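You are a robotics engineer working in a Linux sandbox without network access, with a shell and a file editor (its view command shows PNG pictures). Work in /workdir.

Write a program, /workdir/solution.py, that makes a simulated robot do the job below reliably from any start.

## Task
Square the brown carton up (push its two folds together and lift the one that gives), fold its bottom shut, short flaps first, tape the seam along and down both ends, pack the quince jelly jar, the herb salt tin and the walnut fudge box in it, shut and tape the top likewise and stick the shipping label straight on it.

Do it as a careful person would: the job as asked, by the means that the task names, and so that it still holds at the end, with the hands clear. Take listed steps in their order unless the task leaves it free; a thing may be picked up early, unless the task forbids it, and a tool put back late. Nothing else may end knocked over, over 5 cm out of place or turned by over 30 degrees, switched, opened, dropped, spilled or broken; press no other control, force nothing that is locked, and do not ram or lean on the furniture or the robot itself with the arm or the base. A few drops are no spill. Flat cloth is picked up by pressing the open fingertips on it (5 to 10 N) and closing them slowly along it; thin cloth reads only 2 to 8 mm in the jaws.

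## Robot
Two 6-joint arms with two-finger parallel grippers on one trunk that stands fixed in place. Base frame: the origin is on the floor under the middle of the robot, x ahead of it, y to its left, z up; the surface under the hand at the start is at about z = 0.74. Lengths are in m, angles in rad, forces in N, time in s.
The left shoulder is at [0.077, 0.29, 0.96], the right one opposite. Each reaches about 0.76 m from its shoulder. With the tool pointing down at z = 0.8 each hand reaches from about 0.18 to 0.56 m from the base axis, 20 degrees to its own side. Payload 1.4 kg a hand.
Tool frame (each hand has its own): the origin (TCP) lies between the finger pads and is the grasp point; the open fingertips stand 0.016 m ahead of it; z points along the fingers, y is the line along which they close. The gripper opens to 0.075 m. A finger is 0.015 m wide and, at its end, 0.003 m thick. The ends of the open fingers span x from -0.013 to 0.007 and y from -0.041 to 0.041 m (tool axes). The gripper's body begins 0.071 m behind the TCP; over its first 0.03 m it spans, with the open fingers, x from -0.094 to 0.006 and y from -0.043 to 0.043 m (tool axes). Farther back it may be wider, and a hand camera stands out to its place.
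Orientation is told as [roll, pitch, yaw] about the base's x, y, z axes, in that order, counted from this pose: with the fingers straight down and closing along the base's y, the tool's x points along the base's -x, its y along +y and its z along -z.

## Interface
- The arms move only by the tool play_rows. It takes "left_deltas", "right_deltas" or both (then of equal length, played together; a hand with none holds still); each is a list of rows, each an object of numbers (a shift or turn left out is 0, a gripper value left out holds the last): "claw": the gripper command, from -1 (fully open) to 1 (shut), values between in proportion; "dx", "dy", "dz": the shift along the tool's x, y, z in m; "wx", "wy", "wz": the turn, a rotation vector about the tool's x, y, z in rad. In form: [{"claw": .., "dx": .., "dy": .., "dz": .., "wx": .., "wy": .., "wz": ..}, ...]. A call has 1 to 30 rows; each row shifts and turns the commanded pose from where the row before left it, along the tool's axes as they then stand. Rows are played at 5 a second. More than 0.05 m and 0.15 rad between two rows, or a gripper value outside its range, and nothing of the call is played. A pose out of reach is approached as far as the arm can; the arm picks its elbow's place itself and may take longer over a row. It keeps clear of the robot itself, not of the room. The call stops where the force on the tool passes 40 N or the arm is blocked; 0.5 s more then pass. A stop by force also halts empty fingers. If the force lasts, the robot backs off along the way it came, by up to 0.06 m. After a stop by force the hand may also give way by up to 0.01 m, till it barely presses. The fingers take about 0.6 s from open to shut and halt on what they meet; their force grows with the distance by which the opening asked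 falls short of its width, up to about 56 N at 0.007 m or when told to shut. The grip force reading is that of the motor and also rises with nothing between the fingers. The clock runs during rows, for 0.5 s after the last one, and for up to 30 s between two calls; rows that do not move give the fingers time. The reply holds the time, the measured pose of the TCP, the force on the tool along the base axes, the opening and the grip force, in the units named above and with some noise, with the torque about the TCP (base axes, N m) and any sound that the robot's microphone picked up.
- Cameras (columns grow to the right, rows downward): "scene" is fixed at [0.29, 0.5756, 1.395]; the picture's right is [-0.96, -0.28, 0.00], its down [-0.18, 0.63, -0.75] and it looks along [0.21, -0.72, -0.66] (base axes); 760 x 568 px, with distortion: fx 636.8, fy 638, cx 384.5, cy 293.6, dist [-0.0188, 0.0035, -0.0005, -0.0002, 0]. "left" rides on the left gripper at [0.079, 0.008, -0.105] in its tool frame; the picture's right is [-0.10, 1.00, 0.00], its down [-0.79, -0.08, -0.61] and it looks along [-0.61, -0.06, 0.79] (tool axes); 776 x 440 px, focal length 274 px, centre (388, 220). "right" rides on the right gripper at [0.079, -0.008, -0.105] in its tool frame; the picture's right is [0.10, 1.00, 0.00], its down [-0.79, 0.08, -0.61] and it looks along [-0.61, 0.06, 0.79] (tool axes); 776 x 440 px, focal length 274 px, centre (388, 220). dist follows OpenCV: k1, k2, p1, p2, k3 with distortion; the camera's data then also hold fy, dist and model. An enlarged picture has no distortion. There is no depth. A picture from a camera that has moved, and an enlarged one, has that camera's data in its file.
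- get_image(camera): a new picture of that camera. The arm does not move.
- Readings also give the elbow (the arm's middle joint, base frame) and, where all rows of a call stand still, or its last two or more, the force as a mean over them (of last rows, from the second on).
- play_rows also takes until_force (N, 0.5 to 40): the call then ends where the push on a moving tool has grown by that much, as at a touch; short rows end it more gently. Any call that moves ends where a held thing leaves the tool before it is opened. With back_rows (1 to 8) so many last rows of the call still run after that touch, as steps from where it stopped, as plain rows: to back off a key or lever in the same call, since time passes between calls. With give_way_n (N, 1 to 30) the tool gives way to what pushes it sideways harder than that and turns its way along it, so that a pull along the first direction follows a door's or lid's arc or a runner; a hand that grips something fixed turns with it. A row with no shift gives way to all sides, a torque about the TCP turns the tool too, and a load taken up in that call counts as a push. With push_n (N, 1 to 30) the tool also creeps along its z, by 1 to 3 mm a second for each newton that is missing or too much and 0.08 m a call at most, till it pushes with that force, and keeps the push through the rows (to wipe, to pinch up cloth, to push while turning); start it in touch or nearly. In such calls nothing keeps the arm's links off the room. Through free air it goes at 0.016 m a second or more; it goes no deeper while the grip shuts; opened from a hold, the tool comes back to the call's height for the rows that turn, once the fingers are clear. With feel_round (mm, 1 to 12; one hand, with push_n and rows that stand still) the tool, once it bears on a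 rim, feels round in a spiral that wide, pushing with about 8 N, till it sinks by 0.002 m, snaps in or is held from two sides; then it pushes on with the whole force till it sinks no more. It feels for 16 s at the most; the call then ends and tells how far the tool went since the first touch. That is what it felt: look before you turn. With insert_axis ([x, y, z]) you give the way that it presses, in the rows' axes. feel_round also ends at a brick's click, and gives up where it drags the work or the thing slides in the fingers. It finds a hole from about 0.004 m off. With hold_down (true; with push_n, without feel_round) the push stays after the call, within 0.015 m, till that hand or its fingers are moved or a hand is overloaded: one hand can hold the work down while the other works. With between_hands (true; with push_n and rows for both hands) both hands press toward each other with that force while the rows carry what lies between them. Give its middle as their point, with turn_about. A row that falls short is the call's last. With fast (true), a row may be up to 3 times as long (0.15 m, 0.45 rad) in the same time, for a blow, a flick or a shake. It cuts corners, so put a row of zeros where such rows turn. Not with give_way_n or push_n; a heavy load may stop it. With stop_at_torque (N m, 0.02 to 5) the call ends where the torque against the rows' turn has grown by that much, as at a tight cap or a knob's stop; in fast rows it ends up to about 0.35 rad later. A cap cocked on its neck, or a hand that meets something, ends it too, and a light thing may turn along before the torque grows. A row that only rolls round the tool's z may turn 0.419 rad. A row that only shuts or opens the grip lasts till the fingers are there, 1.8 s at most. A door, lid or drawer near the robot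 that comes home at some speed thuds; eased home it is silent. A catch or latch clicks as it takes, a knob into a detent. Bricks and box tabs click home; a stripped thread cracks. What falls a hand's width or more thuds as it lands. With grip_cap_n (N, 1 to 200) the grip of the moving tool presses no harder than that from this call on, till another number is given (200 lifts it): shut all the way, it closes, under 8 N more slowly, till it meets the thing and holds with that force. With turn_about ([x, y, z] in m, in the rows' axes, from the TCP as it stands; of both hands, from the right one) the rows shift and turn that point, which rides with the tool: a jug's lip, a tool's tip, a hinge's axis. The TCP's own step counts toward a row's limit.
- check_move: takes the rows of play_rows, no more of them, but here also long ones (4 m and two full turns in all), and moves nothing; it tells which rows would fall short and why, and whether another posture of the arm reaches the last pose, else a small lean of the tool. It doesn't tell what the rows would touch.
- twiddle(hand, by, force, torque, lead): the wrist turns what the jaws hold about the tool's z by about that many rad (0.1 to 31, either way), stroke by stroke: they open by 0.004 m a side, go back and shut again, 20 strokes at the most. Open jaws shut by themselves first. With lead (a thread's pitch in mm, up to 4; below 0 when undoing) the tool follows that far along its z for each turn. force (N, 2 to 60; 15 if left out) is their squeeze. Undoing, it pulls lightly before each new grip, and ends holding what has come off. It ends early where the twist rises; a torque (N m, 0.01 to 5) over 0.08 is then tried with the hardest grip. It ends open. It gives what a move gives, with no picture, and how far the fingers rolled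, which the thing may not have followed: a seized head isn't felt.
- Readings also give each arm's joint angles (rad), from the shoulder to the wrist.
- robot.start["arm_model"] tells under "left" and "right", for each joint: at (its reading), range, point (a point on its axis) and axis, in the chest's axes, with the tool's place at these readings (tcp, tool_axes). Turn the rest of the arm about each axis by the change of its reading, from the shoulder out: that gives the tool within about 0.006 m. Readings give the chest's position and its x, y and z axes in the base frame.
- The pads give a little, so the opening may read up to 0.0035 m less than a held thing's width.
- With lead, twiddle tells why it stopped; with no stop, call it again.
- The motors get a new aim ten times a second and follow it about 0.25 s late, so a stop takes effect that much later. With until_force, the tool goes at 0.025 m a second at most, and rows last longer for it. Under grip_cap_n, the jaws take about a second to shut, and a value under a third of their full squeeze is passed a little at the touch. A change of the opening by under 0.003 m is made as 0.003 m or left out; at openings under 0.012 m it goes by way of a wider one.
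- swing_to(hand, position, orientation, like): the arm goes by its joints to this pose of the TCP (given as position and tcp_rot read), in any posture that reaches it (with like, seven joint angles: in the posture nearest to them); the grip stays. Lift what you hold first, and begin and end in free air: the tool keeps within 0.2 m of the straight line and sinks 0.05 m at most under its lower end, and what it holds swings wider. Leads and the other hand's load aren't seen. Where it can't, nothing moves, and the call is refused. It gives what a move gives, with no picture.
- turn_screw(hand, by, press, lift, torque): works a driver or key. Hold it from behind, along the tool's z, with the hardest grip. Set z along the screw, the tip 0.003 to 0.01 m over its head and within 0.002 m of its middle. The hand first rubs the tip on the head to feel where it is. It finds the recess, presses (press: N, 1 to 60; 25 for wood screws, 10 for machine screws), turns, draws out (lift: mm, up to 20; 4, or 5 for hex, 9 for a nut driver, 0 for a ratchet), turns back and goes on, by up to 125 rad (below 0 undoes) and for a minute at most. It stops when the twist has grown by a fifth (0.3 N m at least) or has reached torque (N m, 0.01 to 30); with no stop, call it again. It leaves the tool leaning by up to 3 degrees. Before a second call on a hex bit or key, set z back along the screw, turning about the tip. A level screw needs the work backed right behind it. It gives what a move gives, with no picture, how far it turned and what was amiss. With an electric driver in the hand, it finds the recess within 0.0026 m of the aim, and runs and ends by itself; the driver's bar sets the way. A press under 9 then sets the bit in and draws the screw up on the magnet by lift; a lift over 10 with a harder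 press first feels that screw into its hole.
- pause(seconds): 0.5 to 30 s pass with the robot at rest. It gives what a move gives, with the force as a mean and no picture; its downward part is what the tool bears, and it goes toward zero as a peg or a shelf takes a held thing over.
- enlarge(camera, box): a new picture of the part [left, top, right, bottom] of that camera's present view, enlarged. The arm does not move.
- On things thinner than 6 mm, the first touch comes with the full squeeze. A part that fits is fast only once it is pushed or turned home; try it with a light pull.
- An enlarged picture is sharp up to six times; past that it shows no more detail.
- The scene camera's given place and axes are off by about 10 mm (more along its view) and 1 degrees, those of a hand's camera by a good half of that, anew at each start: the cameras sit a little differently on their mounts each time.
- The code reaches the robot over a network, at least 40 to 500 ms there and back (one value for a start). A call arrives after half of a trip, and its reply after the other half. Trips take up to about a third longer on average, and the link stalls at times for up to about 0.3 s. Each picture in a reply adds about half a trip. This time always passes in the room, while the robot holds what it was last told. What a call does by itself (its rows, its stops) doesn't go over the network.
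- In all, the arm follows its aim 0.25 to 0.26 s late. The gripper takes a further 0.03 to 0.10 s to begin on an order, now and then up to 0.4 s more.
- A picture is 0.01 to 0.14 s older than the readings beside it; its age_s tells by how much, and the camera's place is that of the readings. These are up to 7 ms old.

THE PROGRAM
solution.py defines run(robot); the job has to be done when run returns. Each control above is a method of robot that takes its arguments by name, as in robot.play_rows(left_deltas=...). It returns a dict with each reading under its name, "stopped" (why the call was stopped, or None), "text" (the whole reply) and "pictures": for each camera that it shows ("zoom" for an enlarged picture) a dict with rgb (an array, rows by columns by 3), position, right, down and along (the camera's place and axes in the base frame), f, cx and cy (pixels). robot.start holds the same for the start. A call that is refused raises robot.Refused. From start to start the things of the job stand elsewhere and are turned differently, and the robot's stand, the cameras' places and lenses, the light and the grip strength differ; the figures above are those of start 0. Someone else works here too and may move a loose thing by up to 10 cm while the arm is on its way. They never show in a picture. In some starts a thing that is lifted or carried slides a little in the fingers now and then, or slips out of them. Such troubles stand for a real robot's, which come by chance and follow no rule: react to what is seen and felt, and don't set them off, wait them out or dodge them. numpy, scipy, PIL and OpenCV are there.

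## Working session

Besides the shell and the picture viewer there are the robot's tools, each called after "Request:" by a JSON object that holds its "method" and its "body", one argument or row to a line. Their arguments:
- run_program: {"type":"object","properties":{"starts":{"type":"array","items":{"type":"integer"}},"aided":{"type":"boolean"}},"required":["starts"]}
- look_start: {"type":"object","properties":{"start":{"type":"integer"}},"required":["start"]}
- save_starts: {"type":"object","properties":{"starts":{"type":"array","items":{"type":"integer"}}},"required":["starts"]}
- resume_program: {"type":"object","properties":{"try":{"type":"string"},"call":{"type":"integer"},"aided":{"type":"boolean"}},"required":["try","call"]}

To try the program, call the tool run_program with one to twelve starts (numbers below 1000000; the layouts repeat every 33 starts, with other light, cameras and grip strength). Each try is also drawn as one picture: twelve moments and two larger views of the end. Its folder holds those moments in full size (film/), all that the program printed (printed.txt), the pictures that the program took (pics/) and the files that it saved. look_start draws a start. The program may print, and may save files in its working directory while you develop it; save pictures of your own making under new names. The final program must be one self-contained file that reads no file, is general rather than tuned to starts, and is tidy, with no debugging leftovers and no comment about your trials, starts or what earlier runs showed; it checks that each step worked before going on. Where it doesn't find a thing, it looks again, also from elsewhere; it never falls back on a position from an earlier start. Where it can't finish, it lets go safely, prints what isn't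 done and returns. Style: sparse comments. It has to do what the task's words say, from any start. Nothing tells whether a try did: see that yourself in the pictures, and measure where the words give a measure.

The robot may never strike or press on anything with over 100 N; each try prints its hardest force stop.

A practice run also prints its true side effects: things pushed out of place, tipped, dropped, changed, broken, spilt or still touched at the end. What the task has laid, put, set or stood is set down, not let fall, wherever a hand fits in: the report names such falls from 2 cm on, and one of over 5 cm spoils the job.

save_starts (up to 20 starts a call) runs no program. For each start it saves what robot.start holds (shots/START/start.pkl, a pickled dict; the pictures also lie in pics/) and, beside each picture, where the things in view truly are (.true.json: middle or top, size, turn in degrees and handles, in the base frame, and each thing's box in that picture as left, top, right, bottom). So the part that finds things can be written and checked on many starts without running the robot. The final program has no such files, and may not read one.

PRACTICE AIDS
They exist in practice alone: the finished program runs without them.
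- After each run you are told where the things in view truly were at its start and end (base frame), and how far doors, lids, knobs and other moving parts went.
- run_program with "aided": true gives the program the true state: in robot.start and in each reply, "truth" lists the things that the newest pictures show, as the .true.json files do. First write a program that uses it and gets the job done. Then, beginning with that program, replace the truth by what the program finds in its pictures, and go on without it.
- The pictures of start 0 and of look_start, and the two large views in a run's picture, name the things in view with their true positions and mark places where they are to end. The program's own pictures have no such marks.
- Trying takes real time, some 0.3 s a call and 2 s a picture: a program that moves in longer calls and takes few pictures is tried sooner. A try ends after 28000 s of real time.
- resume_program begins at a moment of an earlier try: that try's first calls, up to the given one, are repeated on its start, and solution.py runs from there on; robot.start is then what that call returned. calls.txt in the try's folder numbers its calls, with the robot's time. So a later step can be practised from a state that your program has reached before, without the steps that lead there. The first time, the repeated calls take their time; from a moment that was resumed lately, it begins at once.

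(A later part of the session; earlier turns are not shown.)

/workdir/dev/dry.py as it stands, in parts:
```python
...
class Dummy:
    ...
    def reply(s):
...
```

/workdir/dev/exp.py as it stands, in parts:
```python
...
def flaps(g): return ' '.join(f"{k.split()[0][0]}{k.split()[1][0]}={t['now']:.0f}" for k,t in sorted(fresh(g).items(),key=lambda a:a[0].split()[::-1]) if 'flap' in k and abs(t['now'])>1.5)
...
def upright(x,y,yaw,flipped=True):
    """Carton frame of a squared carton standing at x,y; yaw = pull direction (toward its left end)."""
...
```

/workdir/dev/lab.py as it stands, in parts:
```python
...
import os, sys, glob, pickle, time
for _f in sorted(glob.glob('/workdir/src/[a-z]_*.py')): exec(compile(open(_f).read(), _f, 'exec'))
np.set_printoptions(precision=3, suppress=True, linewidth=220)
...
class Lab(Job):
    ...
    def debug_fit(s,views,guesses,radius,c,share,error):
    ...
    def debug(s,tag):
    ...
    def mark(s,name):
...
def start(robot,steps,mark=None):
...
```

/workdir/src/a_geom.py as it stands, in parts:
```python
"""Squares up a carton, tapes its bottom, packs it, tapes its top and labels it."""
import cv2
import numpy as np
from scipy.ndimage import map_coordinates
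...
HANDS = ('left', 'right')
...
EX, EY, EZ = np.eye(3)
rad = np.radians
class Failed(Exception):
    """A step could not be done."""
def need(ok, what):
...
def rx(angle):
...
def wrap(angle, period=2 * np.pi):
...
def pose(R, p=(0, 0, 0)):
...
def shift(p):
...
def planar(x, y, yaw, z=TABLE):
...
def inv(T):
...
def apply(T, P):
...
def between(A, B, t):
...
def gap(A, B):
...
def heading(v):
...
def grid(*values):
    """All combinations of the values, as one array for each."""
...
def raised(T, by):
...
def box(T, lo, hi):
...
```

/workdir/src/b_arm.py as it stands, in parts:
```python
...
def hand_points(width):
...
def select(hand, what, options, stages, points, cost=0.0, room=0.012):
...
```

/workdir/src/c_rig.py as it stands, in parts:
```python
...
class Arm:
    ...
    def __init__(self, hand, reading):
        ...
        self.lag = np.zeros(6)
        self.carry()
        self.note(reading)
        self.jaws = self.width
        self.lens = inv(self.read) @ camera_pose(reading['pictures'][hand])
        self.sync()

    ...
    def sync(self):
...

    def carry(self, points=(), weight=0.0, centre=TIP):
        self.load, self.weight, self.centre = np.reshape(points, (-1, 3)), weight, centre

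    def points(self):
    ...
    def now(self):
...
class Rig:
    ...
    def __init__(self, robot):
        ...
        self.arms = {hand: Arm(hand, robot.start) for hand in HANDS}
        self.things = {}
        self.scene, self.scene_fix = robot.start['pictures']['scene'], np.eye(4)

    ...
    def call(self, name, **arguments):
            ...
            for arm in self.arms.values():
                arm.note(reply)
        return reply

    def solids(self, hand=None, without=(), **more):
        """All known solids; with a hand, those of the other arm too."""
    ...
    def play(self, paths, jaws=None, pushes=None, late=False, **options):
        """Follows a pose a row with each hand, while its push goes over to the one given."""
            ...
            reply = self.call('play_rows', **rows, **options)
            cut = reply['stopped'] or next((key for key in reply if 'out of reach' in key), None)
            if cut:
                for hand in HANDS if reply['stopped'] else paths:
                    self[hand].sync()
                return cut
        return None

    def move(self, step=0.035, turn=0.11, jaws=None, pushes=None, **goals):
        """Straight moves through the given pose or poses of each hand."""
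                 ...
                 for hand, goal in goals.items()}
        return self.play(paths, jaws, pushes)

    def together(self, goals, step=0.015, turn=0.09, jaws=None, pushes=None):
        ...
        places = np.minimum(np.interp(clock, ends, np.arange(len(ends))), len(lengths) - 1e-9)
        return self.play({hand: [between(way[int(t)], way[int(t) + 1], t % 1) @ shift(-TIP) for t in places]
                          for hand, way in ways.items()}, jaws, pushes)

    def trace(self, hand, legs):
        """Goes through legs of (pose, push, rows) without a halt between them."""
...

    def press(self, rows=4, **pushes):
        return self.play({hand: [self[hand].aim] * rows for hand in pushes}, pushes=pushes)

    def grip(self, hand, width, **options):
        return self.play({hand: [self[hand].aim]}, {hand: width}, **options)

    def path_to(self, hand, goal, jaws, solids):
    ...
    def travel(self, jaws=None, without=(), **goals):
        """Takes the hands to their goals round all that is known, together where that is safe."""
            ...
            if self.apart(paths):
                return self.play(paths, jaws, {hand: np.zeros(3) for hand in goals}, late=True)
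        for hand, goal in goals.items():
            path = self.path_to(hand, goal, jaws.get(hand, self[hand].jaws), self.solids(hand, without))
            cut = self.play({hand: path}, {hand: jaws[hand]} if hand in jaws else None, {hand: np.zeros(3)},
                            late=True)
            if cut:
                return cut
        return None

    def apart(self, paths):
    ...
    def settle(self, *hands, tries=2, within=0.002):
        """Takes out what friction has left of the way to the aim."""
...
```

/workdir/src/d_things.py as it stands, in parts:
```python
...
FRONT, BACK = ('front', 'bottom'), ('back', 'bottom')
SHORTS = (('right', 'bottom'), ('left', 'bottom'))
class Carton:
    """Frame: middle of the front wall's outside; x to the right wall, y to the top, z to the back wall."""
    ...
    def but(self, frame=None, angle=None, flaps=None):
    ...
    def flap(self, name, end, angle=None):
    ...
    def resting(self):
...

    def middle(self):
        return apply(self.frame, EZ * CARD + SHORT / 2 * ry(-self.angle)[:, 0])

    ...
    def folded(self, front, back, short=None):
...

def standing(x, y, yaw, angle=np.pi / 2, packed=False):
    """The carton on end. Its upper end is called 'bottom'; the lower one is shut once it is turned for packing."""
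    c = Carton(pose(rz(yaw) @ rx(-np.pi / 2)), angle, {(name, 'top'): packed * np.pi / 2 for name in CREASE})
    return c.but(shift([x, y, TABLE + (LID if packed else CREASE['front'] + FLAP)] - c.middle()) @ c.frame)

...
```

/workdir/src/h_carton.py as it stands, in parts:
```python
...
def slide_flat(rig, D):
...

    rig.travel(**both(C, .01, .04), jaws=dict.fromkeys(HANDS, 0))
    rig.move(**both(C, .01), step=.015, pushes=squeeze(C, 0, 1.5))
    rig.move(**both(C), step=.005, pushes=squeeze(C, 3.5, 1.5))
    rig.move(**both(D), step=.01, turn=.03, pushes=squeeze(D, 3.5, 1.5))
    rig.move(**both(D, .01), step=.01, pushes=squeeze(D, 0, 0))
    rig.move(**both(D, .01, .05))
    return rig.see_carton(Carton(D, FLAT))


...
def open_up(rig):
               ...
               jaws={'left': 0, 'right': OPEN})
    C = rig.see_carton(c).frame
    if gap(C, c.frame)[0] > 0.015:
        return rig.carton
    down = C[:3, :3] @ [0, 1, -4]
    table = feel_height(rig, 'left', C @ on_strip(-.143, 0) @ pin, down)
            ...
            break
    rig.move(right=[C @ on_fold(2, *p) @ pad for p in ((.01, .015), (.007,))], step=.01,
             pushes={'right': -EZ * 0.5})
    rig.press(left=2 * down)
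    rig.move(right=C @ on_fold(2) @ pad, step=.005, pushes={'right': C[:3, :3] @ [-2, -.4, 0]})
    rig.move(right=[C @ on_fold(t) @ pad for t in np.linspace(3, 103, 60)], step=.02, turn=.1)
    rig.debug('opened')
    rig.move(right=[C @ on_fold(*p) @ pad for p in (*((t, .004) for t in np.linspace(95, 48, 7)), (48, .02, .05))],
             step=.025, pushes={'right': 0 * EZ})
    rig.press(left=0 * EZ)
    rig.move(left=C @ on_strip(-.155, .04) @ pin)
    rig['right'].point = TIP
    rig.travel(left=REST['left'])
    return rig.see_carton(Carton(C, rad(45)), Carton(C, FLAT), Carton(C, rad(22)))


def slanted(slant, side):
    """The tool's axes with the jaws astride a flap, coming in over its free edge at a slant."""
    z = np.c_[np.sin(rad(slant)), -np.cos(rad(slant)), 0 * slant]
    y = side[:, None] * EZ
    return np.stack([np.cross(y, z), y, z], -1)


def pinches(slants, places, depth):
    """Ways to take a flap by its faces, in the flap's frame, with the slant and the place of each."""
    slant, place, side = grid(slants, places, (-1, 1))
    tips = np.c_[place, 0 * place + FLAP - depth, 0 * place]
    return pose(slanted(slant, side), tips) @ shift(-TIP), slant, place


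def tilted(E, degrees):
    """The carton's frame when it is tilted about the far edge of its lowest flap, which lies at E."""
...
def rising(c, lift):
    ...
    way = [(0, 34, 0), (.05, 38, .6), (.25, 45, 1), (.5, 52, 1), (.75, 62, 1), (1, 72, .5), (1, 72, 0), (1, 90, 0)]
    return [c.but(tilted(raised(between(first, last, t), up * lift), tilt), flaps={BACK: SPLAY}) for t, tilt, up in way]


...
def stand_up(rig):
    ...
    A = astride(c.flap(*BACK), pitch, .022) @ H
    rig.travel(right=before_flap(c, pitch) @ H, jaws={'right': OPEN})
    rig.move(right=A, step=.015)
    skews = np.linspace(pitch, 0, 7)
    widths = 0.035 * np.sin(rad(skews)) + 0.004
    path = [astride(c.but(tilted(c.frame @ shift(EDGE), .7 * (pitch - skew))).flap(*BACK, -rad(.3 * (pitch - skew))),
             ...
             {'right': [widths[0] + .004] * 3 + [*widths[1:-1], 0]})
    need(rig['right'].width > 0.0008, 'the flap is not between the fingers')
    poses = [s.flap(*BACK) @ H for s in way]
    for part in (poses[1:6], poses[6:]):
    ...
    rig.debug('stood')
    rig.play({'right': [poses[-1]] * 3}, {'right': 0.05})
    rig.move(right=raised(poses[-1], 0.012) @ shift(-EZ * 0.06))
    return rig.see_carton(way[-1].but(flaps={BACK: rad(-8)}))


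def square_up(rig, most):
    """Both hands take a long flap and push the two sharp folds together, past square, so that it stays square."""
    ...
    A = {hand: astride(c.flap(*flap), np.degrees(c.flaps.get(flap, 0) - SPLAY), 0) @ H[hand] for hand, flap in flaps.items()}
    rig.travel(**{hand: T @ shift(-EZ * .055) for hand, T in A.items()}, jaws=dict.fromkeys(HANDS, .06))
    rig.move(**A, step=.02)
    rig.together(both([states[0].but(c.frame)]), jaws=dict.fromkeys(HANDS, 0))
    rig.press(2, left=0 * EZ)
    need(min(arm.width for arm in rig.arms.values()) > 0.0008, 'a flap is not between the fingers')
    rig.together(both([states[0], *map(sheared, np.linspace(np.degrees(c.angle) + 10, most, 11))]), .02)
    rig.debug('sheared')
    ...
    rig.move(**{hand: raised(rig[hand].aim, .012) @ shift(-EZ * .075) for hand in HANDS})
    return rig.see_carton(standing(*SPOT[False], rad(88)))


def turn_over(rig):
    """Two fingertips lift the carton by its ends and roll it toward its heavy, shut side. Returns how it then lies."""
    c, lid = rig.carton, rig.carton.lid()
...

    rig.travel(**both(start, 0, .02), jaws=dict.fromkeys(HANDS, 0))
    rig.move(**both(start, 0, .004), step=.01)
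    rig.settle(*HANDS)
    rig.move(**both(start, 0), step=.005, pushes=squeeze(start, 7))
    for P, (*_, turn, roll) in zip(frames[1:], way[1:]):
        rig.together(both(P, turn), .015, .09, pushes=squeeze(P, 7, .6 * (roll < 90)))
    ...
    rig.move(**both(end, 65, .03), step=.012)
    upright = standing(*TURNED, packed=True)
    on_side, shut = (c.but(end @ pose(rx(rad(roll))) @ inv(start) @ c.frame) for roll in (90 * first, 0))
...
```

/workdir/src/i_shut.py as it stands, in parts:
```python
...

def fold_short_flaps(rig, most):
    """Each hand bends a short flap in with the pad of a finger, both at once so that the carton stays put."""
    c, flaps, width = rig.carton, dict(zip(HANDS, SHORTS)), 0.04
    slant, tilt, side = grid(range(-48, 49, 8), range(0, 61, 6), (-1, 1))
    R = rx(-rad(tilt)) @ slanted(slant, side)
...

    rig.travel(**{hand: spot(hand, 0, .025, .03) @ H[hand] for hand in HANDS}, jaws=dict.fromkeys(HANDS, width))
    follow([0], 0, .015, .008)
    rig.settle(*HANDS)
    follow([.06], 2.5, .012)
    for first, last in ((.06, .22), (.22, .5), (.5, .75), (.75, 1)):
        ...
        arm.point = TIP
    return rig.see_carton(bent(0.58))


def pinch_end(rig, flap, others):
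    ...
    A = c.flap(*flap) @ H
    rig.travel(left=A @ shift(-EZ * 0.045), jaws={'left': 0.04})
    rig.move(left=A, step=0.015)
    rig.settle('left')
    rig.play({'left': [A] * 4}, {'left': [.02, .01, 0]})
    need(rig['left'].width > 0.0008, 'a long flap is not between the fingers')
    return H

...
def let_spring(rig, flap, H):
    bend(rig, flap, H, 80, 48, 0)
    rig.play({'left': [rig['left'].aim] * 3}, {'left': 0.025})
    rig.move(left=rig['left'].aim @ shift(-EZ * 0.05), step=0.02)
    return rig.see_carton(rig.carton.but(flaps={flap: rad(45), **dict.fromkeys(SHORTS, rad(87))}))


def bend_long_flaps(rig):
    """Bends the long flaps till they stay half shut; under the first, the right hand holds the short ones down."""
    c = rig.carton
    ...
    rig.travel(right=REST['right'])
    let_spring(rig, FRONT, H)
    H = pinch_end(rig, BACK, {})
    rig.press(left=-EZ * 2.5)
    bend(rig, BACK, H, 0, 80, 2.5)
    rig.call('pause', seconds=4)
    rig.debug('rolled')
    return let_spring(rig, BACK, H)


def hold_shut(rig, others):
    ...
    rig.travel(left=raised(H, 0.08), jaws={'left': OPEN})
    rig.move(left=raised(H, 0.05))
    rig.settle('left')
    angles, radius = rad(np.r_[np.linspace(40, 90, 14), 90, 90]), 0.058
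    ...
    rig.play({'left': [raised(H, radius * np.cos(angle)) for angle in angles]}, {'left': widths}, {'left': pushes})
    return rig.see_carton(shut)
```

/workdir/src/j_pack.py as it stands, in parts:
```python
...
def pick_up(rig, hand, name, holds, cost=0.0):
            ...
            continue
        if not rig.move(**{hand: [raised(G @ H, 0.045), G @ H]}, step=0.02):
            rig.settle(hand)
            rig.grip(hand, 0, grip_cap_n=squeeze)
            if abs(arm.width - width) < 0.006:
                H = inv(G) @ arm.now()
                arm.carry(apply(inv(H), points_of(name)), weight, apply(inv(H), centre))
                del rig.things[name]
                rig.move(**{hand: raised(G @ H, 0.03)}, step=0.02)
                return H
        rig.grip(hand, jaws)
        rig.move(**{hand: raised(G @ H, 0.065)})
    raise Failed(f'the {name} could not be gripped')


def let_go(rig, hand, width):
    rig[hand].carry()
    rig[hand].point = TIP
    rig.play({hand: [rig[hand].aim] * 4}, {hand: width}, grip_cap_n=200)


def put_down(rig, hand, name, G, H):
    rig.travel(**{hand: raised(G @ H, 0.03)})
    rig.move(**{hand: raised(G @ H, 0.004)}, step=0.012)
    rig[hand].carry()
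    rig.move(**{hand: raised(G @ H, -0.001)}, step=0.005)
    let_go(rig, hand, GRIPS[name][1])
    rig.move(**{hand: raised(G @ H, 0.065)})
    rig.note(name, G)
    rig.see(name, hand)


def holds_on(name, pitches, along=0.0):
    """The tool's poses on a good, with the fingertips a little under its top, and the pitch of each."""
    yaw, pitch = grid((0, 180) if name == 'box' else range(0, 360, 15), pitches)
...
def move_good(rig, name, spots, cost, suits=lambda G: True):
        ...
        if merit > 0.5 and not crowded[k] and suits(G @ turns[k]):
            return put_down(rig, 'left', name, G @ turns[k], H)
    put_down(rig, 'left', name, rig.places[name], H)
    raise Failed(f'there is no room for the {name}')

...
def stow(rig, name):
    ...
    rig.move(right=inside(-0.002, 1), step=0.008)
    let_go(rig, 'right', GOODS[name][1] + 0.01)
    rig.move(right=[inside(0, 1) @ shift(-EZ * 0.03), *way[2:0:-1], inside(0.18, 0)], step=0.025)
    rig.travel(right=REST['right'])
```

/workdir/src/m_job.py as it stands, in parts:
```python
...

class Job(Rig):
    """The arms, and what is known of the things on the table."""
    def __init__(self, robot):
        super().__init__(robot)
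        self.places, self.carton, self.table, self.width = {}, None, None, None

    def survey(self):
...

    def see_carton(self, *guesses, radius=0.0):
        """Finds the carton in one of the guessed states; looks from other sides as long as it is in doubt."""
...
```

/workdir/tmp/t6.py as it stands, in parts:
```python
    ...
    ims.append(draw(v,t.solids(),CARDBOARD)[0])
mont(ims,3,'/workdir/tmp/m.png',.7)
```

```bash
cd /workdir && python - <<'E'
def edit(f,*pairs):
    s=open(f).read()
    for a,b in pairs:
        assert s.count(a)==1,(f,a,s.count(a))
        s=s.replace(a,b)
    open(f,'w').write(s)
open('tmp/ed.py','w').write('''def edit(f,*pairs):
    s=open(f).read()
    for a,b in pairs:
        assert s.count(a)==1,(f,a,s.count(a))
        s=s.replace(a,b)
    open(f,'w').write(s)
def cut(f,a,b,new):
    """replace from the start of a up to the start of b (b=None: end)"""
    s=open(f).read(); assert s.count(a)==1,(f,a,s.count(a)); i=s.index(a); j=len(s) if b is None else s.index(b,i+1)
    open(f,'w').write(s[:i]+new+s[j:])
''')
E
python - <<'E'
import sys; sys.path.insert(0,'/workdir/tmp')
from ed import *
import os; os.chdir('/workdir')
edit('src/a_geom.py',('import cv2\n','from contextlib import suppress\n\nimport cv2\n'))
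edit('src/c_rig.py',
('''    def carry(self, points=(), weight=0.0, centre=TIP):
        self.load, self.weight, self.centre = np.reshape(points, (-1, 3)), weight, centre
''','''    def carry(self, points=(), weight=0.0, centre=TIP, held=None):
        """Notes a load: its shape and weight, and in held its name and the tool's pose on it."""
        self.load, self.weight, self.centre, self.held = np.reshape(points, (-1, 3)), weight, centre, held
        self.held_width = self.width

    def lost_load(self):
        return self.held is not None and self.width < self.held_width - 0.012
'''),
('''        self.carry()
        self.note(reading)
''','''        self.note(reading)
        self.carry()
'''),
("        self.things = {}\n","        self.things, self.snaps = {}, 0\n"),
('''                arm.note(reply)
        return reply
''','''                arm.note(reply)
        self.snaps += reply['text'].count('snap')
        return reply
'''),
('''            cut = reply['stopped'] or next((key for key in reply if 'out of reach' in key), None)
            if cut:
                for hand in HANDS if reply['stopped'] else paths:
                    self[hand].sync()
                return cut
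        return None
''','''            if reply['stopped'] or any('out of reach' in key for key in reply):
                for hand in HANDS if reply['stopped'] else paths:
                    self[hand].sync()
                need(not reply['stopped'], f"the arm was stopped ({reply['stopped']})")
                need(max(gap(self[hand].aim, path[-1])[0] for hand, path in paths.items()) < 0.02, 'a hand fell short')
                return
            need(not any(arm.lost_load() for arm in self.arms.values()), 'a thing slipped out of the fingers')
'''),
("        return self.play(paths, jaws, pushes)\n","        self.play(paths, jaws, pushes)\n"),
('''        return self.play({hand: [between(way[int(t)], way[int(t) + 1], t % 1) @ shift(-TIP) for t in places]
                          for hand''','''        self.play({hand: [between(way[int(t)], way[int(t) + 1], t % 1) @ shift(-TIP) for t in places]
                   for hand'''),
("        return self.play({hand: [self[hand].aim] * rows for hand in pushes}","        self.play({hand: [self[hand].aim] * rows for hand in pushes}"),
('''    def grip(self, hand, width, **options):
        return self.play({hand: [self[hand].aim]}, {hand: width}, **options)
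''','''    def grip(self, hand, width, rows=1, **options):
        self.play({hand: [self[hand].aim] * rows}, {hand: width}, **options)
'''),
('''                return self.play(paths, jaws, {hand: np.zeros(3) for hand in goals}, late=True)
''','''                self.play(paths, jaws, {hand: np.zeros(3) for hand in goals}, late=True)
                return
'''),
('''            cut = self.play({hand: path}, {hand: jaws[hand]} if hand in jaws else None, {hand: np.zeros(3)},
                            late=True)
            if cut:
                return cut
        return None
''','''            self.play({hand: path}, {hand: jaws[hand]} if hand in jaws else None, {hand: np.zeros(3)}, late=True)
'''))
cut('src/c_rig.py','    def trace(self','    def press(self','')

# ---- job
cut('src/m_job.py','    def see_carton(self',None,'''    def see_carton(self, *guesses):
        """Finds the carton in one of the guessed states; looks from other sides as long as it is in doubt."""
        P, middle = guesses[0].points(), guesses[0].middle()
        views = self.glance(middle + (P - middle) * 1.7)
        for hand, direction in (*VISITS, (None, None)):
            fits = [fit_carton(views, c, 0) for c in guesses]
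            if len(fits) > 1 or fits[0][1] < 0.55:
                fits += [fit_carton(views, c, 0.13) for c in guesses]
            carton, share, error = max(fits, key=lambda found: found[1])
            self.debug_fit(views, guesses, 0, carton, share, error)
            if share > 0.4:
                self.believe(carton)
            if not hand or (share > 0.5 and error < 0.003):
                break
            views += self.visit(hand, carton.middle() if share > 0.4 else middle, direction, 0.36)
        need(share > 0.4, 'the carton is not to be seen as it should stand')
        return carton

    def expect(self, *outcomes):
        """Notes how the carton may come out of what the hands are about to do."""
        self.outcomes = outcomes

    def review(self):
        """Looks how the carton has come out."""
        self.believe(self.outcomes[0])
        self.see_carton(*self.outcomes)
        self.expect()

    def confirm(self, within=0.008):
        """Makes sure that the carton is still where the hands were sent."""
        before = self.carton.frame
        need((np.array(gap(self.see_carton(self.carton).frame, before)) < [within, 0.08]).all(), 'the carton has moved')
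        return self.carton


def let_be(rig):
    """Sets down what is held, lets go of the carton and draws the hands back."""
    rig.things['carton'] = {(k, name): solid for k, c in enumerate([rig.carton, *rig.outcomes])
                            for name, solid in c.solids().items()}
    for hand, arm in rig.arms.items():
        if arm.lost_load():
            name, H = arm.held
            G = arm.now() @ inv(H)
            rig.note(name, planar(*G[:2, 3], heading(G[:3, 0])))
            arm.carry()
    for hand in sorted(HANDS, key=lambda hand: rig[hand].held is not None):
        arm = rig[hand]
        with suppress(Failed):
            rig.press(**{hand: 0 * EZ})
            if not arm.held:
                let_go(rig, hand, min(OPEN, arm.width + 0.025 * (arm.jaws < 0.001 < arm.width)))
            rig.move(**{hand: raised(arm.aim, .05) if arm.held else raised(arm.aim, .01) @ shift(-EZ * .05)}, step=.02)
        with suppress(Failed):
            if arm.held:
                put_down(rig, hand, rig.places[arm.held[0]])
            rig.travel(**{hand: REST[hand]})


def persist(rig, action, done=None, tries=3):
    """Repeats an action till its aim is seen to be reached, or it runs through; a hitch means a fresh start."""
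    reason = 'it does not come out as it should'
    for _ in range(tries):
        if done and done(rig.carton):
            return
        try:
            action(rig)
            if not done:
                return
        except Failed as hitch:
            reason = str(hitch)
            rig.debug('HITCH ' + reason)
            let_be(rig)
            rig.see_carton(rig.carton, *rig.outcomes)
            rig.expect()
    need(done and done(rig.carton), reason)


def lay_flat_open(rig):
    flat = flat_goal(rig)
    sliding = sum(gap(flat, rig.carton.frame)) > 0.001
    make_room(rig, flat, sliding)
    if sliding:
        slide_flat(rig, flat)
    open_up(rig)


def square(rig):
    def next_step(rig):
        c = rig.carton
        if abs(c.frame[2, 1]) > 0.7:
            square_up(rig)
        elif c.angle > rad(33):
            stand_up(rig)
            rig.mark('stood')
        else:
            lay_flat_open(rig)
            rig.mark('half')

    persist(rig, next_step, lambda c: abs(c.frame[2, 1]) > 0.7 and rad(84.5) < c.angle < rad(99), 12)


def shut(rig):
    def bent(*flaps):
        return lambda c: min(c.flaps.get(flap, 0) for flap in flaps) > rad(30 if len(flaps) == 1 else 60)

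    persist(rig, shift_carton, lambda c: at_spot(c) or bent(FRONT)(c))
    persist(rig, fold_short_flaps, bent(*SHORTS))
    rig.mark('short%d' % rig.carton.packed())
    persist(rig, shift_carton, at_spot)
    persist(rig, bend_front_flap, bent(FRONT))
    persist(rig, bend_back_flap, bent(BACK))


def pack(rig):
    persist(rig, shift_carton, at_spot)
    for name in STOWAGE:
        persist(rig, lambda rig: stow(rig, name), lambda c: name not in rig.places, 4)


def finish(rig):
    persist(rig, return_gun, lambda c: (np.array(gap(rig.places['gun'], rig.home)) < [0.03, 0.3]).all())
    rig.travel(**REST)


STEPS = [('look round', Job.survey),
         ('lay the tape gun ready', lambda rig: persist(rig, stage_gun)),
         ('square the carton up', square),
         ('fold the bottom shut', shut),
         ('tape the bottom', lambda rig: persist(rig, tape, tries=4)),
         ('turn the carton over', lambda rig: persist(rig, turn_over, Carton.upright, 5)),
         ('pack the goods', pack),
         ('fold the top shut', shut),
         ('tape the top', lambda rig: persist(rig, tape, tries=4)),
         ('stick the label on', lambda rig: persist(rig, stick_label, tries=4)),
         ('put the tape gun back', finish)]


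def run(robot):
    rig = Job(robot)
    for k, (_, step) in enumerate(STEPS):
        try:
            step(rig)
        except Exception as trouble:
            left = [name for name, _ in STEPS[k:]]
            with suppress(Exception):
                let_be(rig)
                finish(rig)
                left.pop()
            print(f'Stopped, since {trouble}. Not done: {", ".join(left) or "nothing"}.')
            return
    print('The carton is packed, taped and labelled.')
''')
edit('src/m_job.py',
("class Job(Rig):","VISITS = (('right', [.3, .8, -.8]), ('left', [.3, -.8, -.7]), ('right', [.6, .2, -1]))\n\n\nclass Job(Rig):"),
("        self.places, self.carton, self.table, self.width = {}, None, None, None\n",
 "        self.places, self.carton, self.outcomes = {}, None, ()\n        self.table = self.width = self.home = None\n"),
("rig.carton.packed()","rig.carton.upright()"))
edit('src/d_things.py',
('''    def middle(self):''','''    def upright(self):
        """Whether it stands on a shut end."""
        return self.flaps.get(('front', 'top')) == np.pi / 2

    def middle(self):'''),
("def standing(x, y, yaw, angle=np.pi / 2, packed=False):","def standing(x, y, yaw, angle=np.pi / 2, upright=False):"),
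("packed * np.pi / 2","upright * np.pi / 2"),("LID if packed else","LID if upright else"))

# ---- carton
edit('src/h_carton.py',
("    return rig.see_carton(Carton(D, FLAT))\n","    rig.review()\n"),
('''    rig.travel(**both(C, .01, .04), jaws=dict.fromkeys(HANDS, 0))
''','''    rig.travel(**both(C, .01, .04), jaws=dict.fromkeys(HANDS, 0))
    C = rig.confirm(0.015).frame
    rig.settle(*HANDS)
    rig.expect(Carton(D, FLAT))
'''),
('''    C = rig.see_carton(c).frame
    if gap(C, c.frame)[0] > 0.015:
        return rig.carton
''','''    C = rig.confirm(0.015).frame
'''))
cut('src/h_carton.py',"    rig.move(right=[C @ on_fold(2, *p) @ pad for p in ((.01, .015)","def slanted(",'''    rig.press(left=2 * down)
    C = rig.confirm(0.025).frame
    rig.expect(Carton(C, rad(45)), Carton(C, FLAT), Carton(C, rad(22)))
    rig.move(right=C @ on_fold(2, .01, .015) @ pad, step=.01)
    rig.settle('right')
    rig.move(right=C @ on_fold(2, .008) @ pad, step=.01, pushes={'right': -EZ})
    rig.move(right=C @ on_fold(2) @ pad, step=.005, pushes={'right': C[:3, :3] @ [-3, -.4, -.3]})
    rig.debug('touch')
    rig.move(right=[C @ on_fold(t) @ pad for t in np.linspace(3, 20, 12)], step=.012, turn=.1)
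    rig.debug('20')
    rig.move(right=[C @ on_fold(t) @ pad for t in np.linspace(22, 103, 48)], step=.02, turn=.1,
             pushes={'right': C[:3, :3] @ [-1.5, -.4, 0]})
    rig.debug('opened')
    rig.move(right=[C @ on_fold(*p) @ pad for p in (*((t, .004) for t in np.linspace(95, 48, 7)), (48, .02, .05))],
             step=.025, pushes={'right': 0 * EZ})
    rig.debug('eased')
    rig.press(left=0 * EZ)
    rig.move(left=C @ on_strip(-.155, .04) @ pin)
    rig.debug('unpinned')
    rig['right'].point = TIP
    rig.believe(rig.outcomes[0])
    rig.travel(left=REST['left'])
    rig.review()


''')
edit('src/h_carton.py',
('''    return [c.but(tilted(raised(between(first, last, t), up * lift), tilt), flaps={BACK: SPLAY}) for t, tilt, up in way]
''','''    return [c.but(tilted(raised(between(first, last, t), up * lift), tilt), flaps={BACK: SPLAY if up else SPLAY / 2})
            for t, tilt, up in way]
'''),
('''    rig.travel(right=before_flap(c, pitch) @ H, jaws={'right': OPEN})
''','''    rig.travel(right=before_flap(c, pitch) @ H, jaws={'right': OPEN})
    rig.confirm()
    rig.expect(way[-1], c)
'''),
('''    need(rig['right'].width > 0.0008, 'the flap is not between the fingers')
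    poses = [s.flap''','''    pinched(rig, 'right')
    poses = [s.flap'''),
('''    rig.play({'right': [poses[-1]] * 3}, {'right': 0.05})
''','''    rig.grip('right', 0.05, 3)
'''),
('''    return rig.see_carton(way[-1].but(flaps={BACK: rad(-8)}))
''','''    rig.review()
'''),
("def square_up(rig, most):","def square_up(rig, most=152):"),
('''jaws=dict.fromkeys(HANDS, .06))
''','''jaws=dict.fromkeys(HANDS, .06))
    rig.confirm(0.012)
    rig.expect(standing(*SPOT[False], rad(88)).folded(-6, -6))
'''),
("    need(min(arm.width for arm in rig.arms.values()) > 0.0008, 'a flap is not between the fingers')\n","    pinched(rig, *HANDS)\n"),
("    return rig.see_carton(standing(*SPOT[False], rad(88)))\n","    rig.review()\n"),
("heavy, shut side. Returns how it then lies.","heavy, shut side."),
('''    rig.travel(**both(start, 0, .02), jaws=dict.fromkeys(HANDS, 0))
''','''    rig.travel(**both(start, 0, .02), jaws=dict.fromkeys(HANDS, 0))
    rig.confirm()
    on_side, shut = (c.but(end @ pose(rx(rad(roll))) @ inv(start) @ c.frame) for roll in (90 * first, 0))
    rig.expect(standing(*TURNED, upright=True), on_side.resting(), shut.resting())
'''),
('''def tilted(E''','''def pinched(rig, *hands):
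    need(min(rig[hand].width for hand in hands) > 0.0008, 'a flap is not between the fingers')


def tilted(E'''))
cut('src/h_carton.py',"    upright = standing(*TURNED, packed=True)",None,'''    rig.things['carton'] = {**rig.outcomes[0].solids(), 'side': box(end, [-.11, -.11, -.1], [.11, .11, .075])}
    rig.travel(**REST)
    rig.review()


def at_spot(c):
    x, y, yaw = SPOT[c.upright()]
    off = c.middle()[:2] - [x, y]
    return off[0] > -0.012 and np.hypot(*off) < 0.025 and abs(wrap(heading(c.frame[:3, 0]) - yaw)) < rad(6)


def shift_carton(rig):
    """The right hand slides the open carton to the work spot by an upright flap."""
    c = rig.carton
    goal = c.but(standing(*SPOT[c.upright()], c.angle, c.upright()).frame)
    holds, slant, place = pinches(range(-48, 49, 8), (-.04, -.02, 0, .02, .04), .03)
    rig.travel(left=REST['left'])
    stages = [(raised(s.flap(*BACK), up), rig.solids('right', carton=s.solids([BACK])))
              for s in (c, goal) for up in (0, .04)]
    H = holds[select('right', 'slide the carton', holds, stages, hand_points(.04), abs(slant) * .003 + abs(place) * 3)]
    A, B = c.flap(*BACK) @ H, goal.flap(*BACK) @ H
    rig.travel(right=raised(A, 0.045), jaws={'right': 0.05})
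    rig.confirm(0.012)
    rig.expect(goal)
    rig.move(right=A, step=0.02)
    rig.settle('right')
    rig.grip('right', [.03, .015, .005, 0], 5)
    pinched(rig, 'right')
    rig.move(right=[raised(between(A, B, t), 0.003) for t in (.2, .8)] + [B], step=0.015, turn=0.07)
    rig.settle('right')
    rig.grip('right', 0.04, 4)
    rig.move(right=raised(B, 0.045))
    rig.review()
''')

# ---- shut
edit('src/i_shut.py',
("def fold_short_flaps(rig, most):","def fold_short_flaps(rig):"),
("    slant, tilt, side = grid(range(-48","    most = {'left': 124 if c.upright() else 140, 'right': 140}  # the left flap must not be bent onto the tin\n    slant, tilt, side = grid(range(-48"),
("jaws=dict.fromkeys(HANDS, width))\n","jaws=dict.fromkeys(HANDS, width))\n    rig.confirm()\n    rig.expect(bent(0.58))\n"),
("    return rig.see_carton(bent(0.58))\n","    rig.review()\n"),
("    rig.travel(left=A @ shift(-EZ * 0.045), jaws={'left': 0.04})\n","    rig.travel(left=A @ shift(-EZ * 0.045), jaws={'left': 0.04})\n    rig.confirm()\n    rig.expect(c.but(flaps={flap: rad(45), **dict.fromkeys(SHORTS, rad(87))}))\n"),
('''    rig.play({'left': [A] * 4}, {'left': [.02, .01, 0]})
    need(rig['left'].width > 0.0008, 'a long flap is not between the fingers')
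''','''    rig.grip('left', [.02, .01, 0], 4)
    pinched(rig, 'left')
'''),
("    rig.play({'left': [rig['left'].aim] * 3}, {'left': 0.025})\n","    rig.grip('left', 0.025, 3)\n"),
("    return rig.see_carton(rig.carton.but(flaps={flap: rad(45), **dict.fromkeys(SHORTS, rad(87))}))\n","    rig.review()\n"),
('''def bend_long_flaps(rig):
    """Bends the long flaps till they stay half shut; under the first, the right hand holds the short ones down."""''',
'''def bend_front_flap(rig):
    """Bends the first long flap till it stays half shut, while the right hand holds the short ones down."""'''),
('''    let_spring(rig, FRONT, H)
''','''    let_spring(rig, FRONT, H)


def bend_back_flap(rig):
'''),
("    return let_spring(rig, BACK, H)\n","    let_spring(rig, BACK, H)\n"),
("    rig.move(left=raised(H, 0.05))\n","    rig.confirm()\n    rig.expect(shut, shut.folded(48, 48, 87))\n    rig.move(left=raised(H, 0.05))\n"),
("    return rig.see_carton(shut)\n","    rig.believe(shut)\n    return rig.see_carton(shut)\n"))

# ---- pack
cut('src/j_pack.py',"        if not rig.move(**{hand: [raised(G @ H, 0.045)","def holds_on(",'''        rig.move(**{hand: [raised(G @ H, 0.045), G @ H]}, step=0.02)
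        rig.settle(hand)
        rig.grip(hand, 0, grip_cap_n=squeeze)
        if abs(arm.width - width) < 0.006:
            H = inv(G) @ arm.now()
            arm.carry(apply(inv(H), points_of(name)), weight, apply(inv(H), centre), (name, H))
            del rig.things[name]
            rig.move(**{hand: raised(G @ H, 0.03)}, step=0.02)
            return H
        let_go(rig, hand, jaws)
        rig.move(**{hand: raised(G @ H, 0.065)})
    raise Failed(f'the {name} could not be gripped')


def let_go(rig, hand, width):
    rig[hand].carry()
    rig[hand].point = TIP
    rig.grip(hand, width, 4, grip_cap_n=200)


def put_down(rig, hand, G):
    name, H = rig[hand].held
    rig.travel(**{hand: raised(G @ H, 0.03)})
    rig.move(**{hand: raised(G @ H, 0.004)}, step=0.012)
    rig[hand].carry()
    rig.note(name, G)
    rig.move(**{hand: raised(G @ H, -0.001)}, step=0.005)
    let_go(rig, hand, GRIPS[name][1])
    rig.move(**{hand: raised(G @ H, 0.065)})
    rig.see(name, hand)


''')
edit('src/j_pack.py',
("            return put_down(rig, 'left', name, G @ turns[k], H)\n    put_down(rig, 'left', name, rig.places[name], H)\n","            put_down(rig, 'left', G @ turns[k])\n            return\n"),
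("    let_go(rig, 'right', GOODS[name][1] + 0.01)\n","    rig.debug('stowed')\n    let_go(rig, 'right', GOODS[name][1] + 0.01)\n    del rig.places[name]\n"))
E
```

```text
(no output)
```

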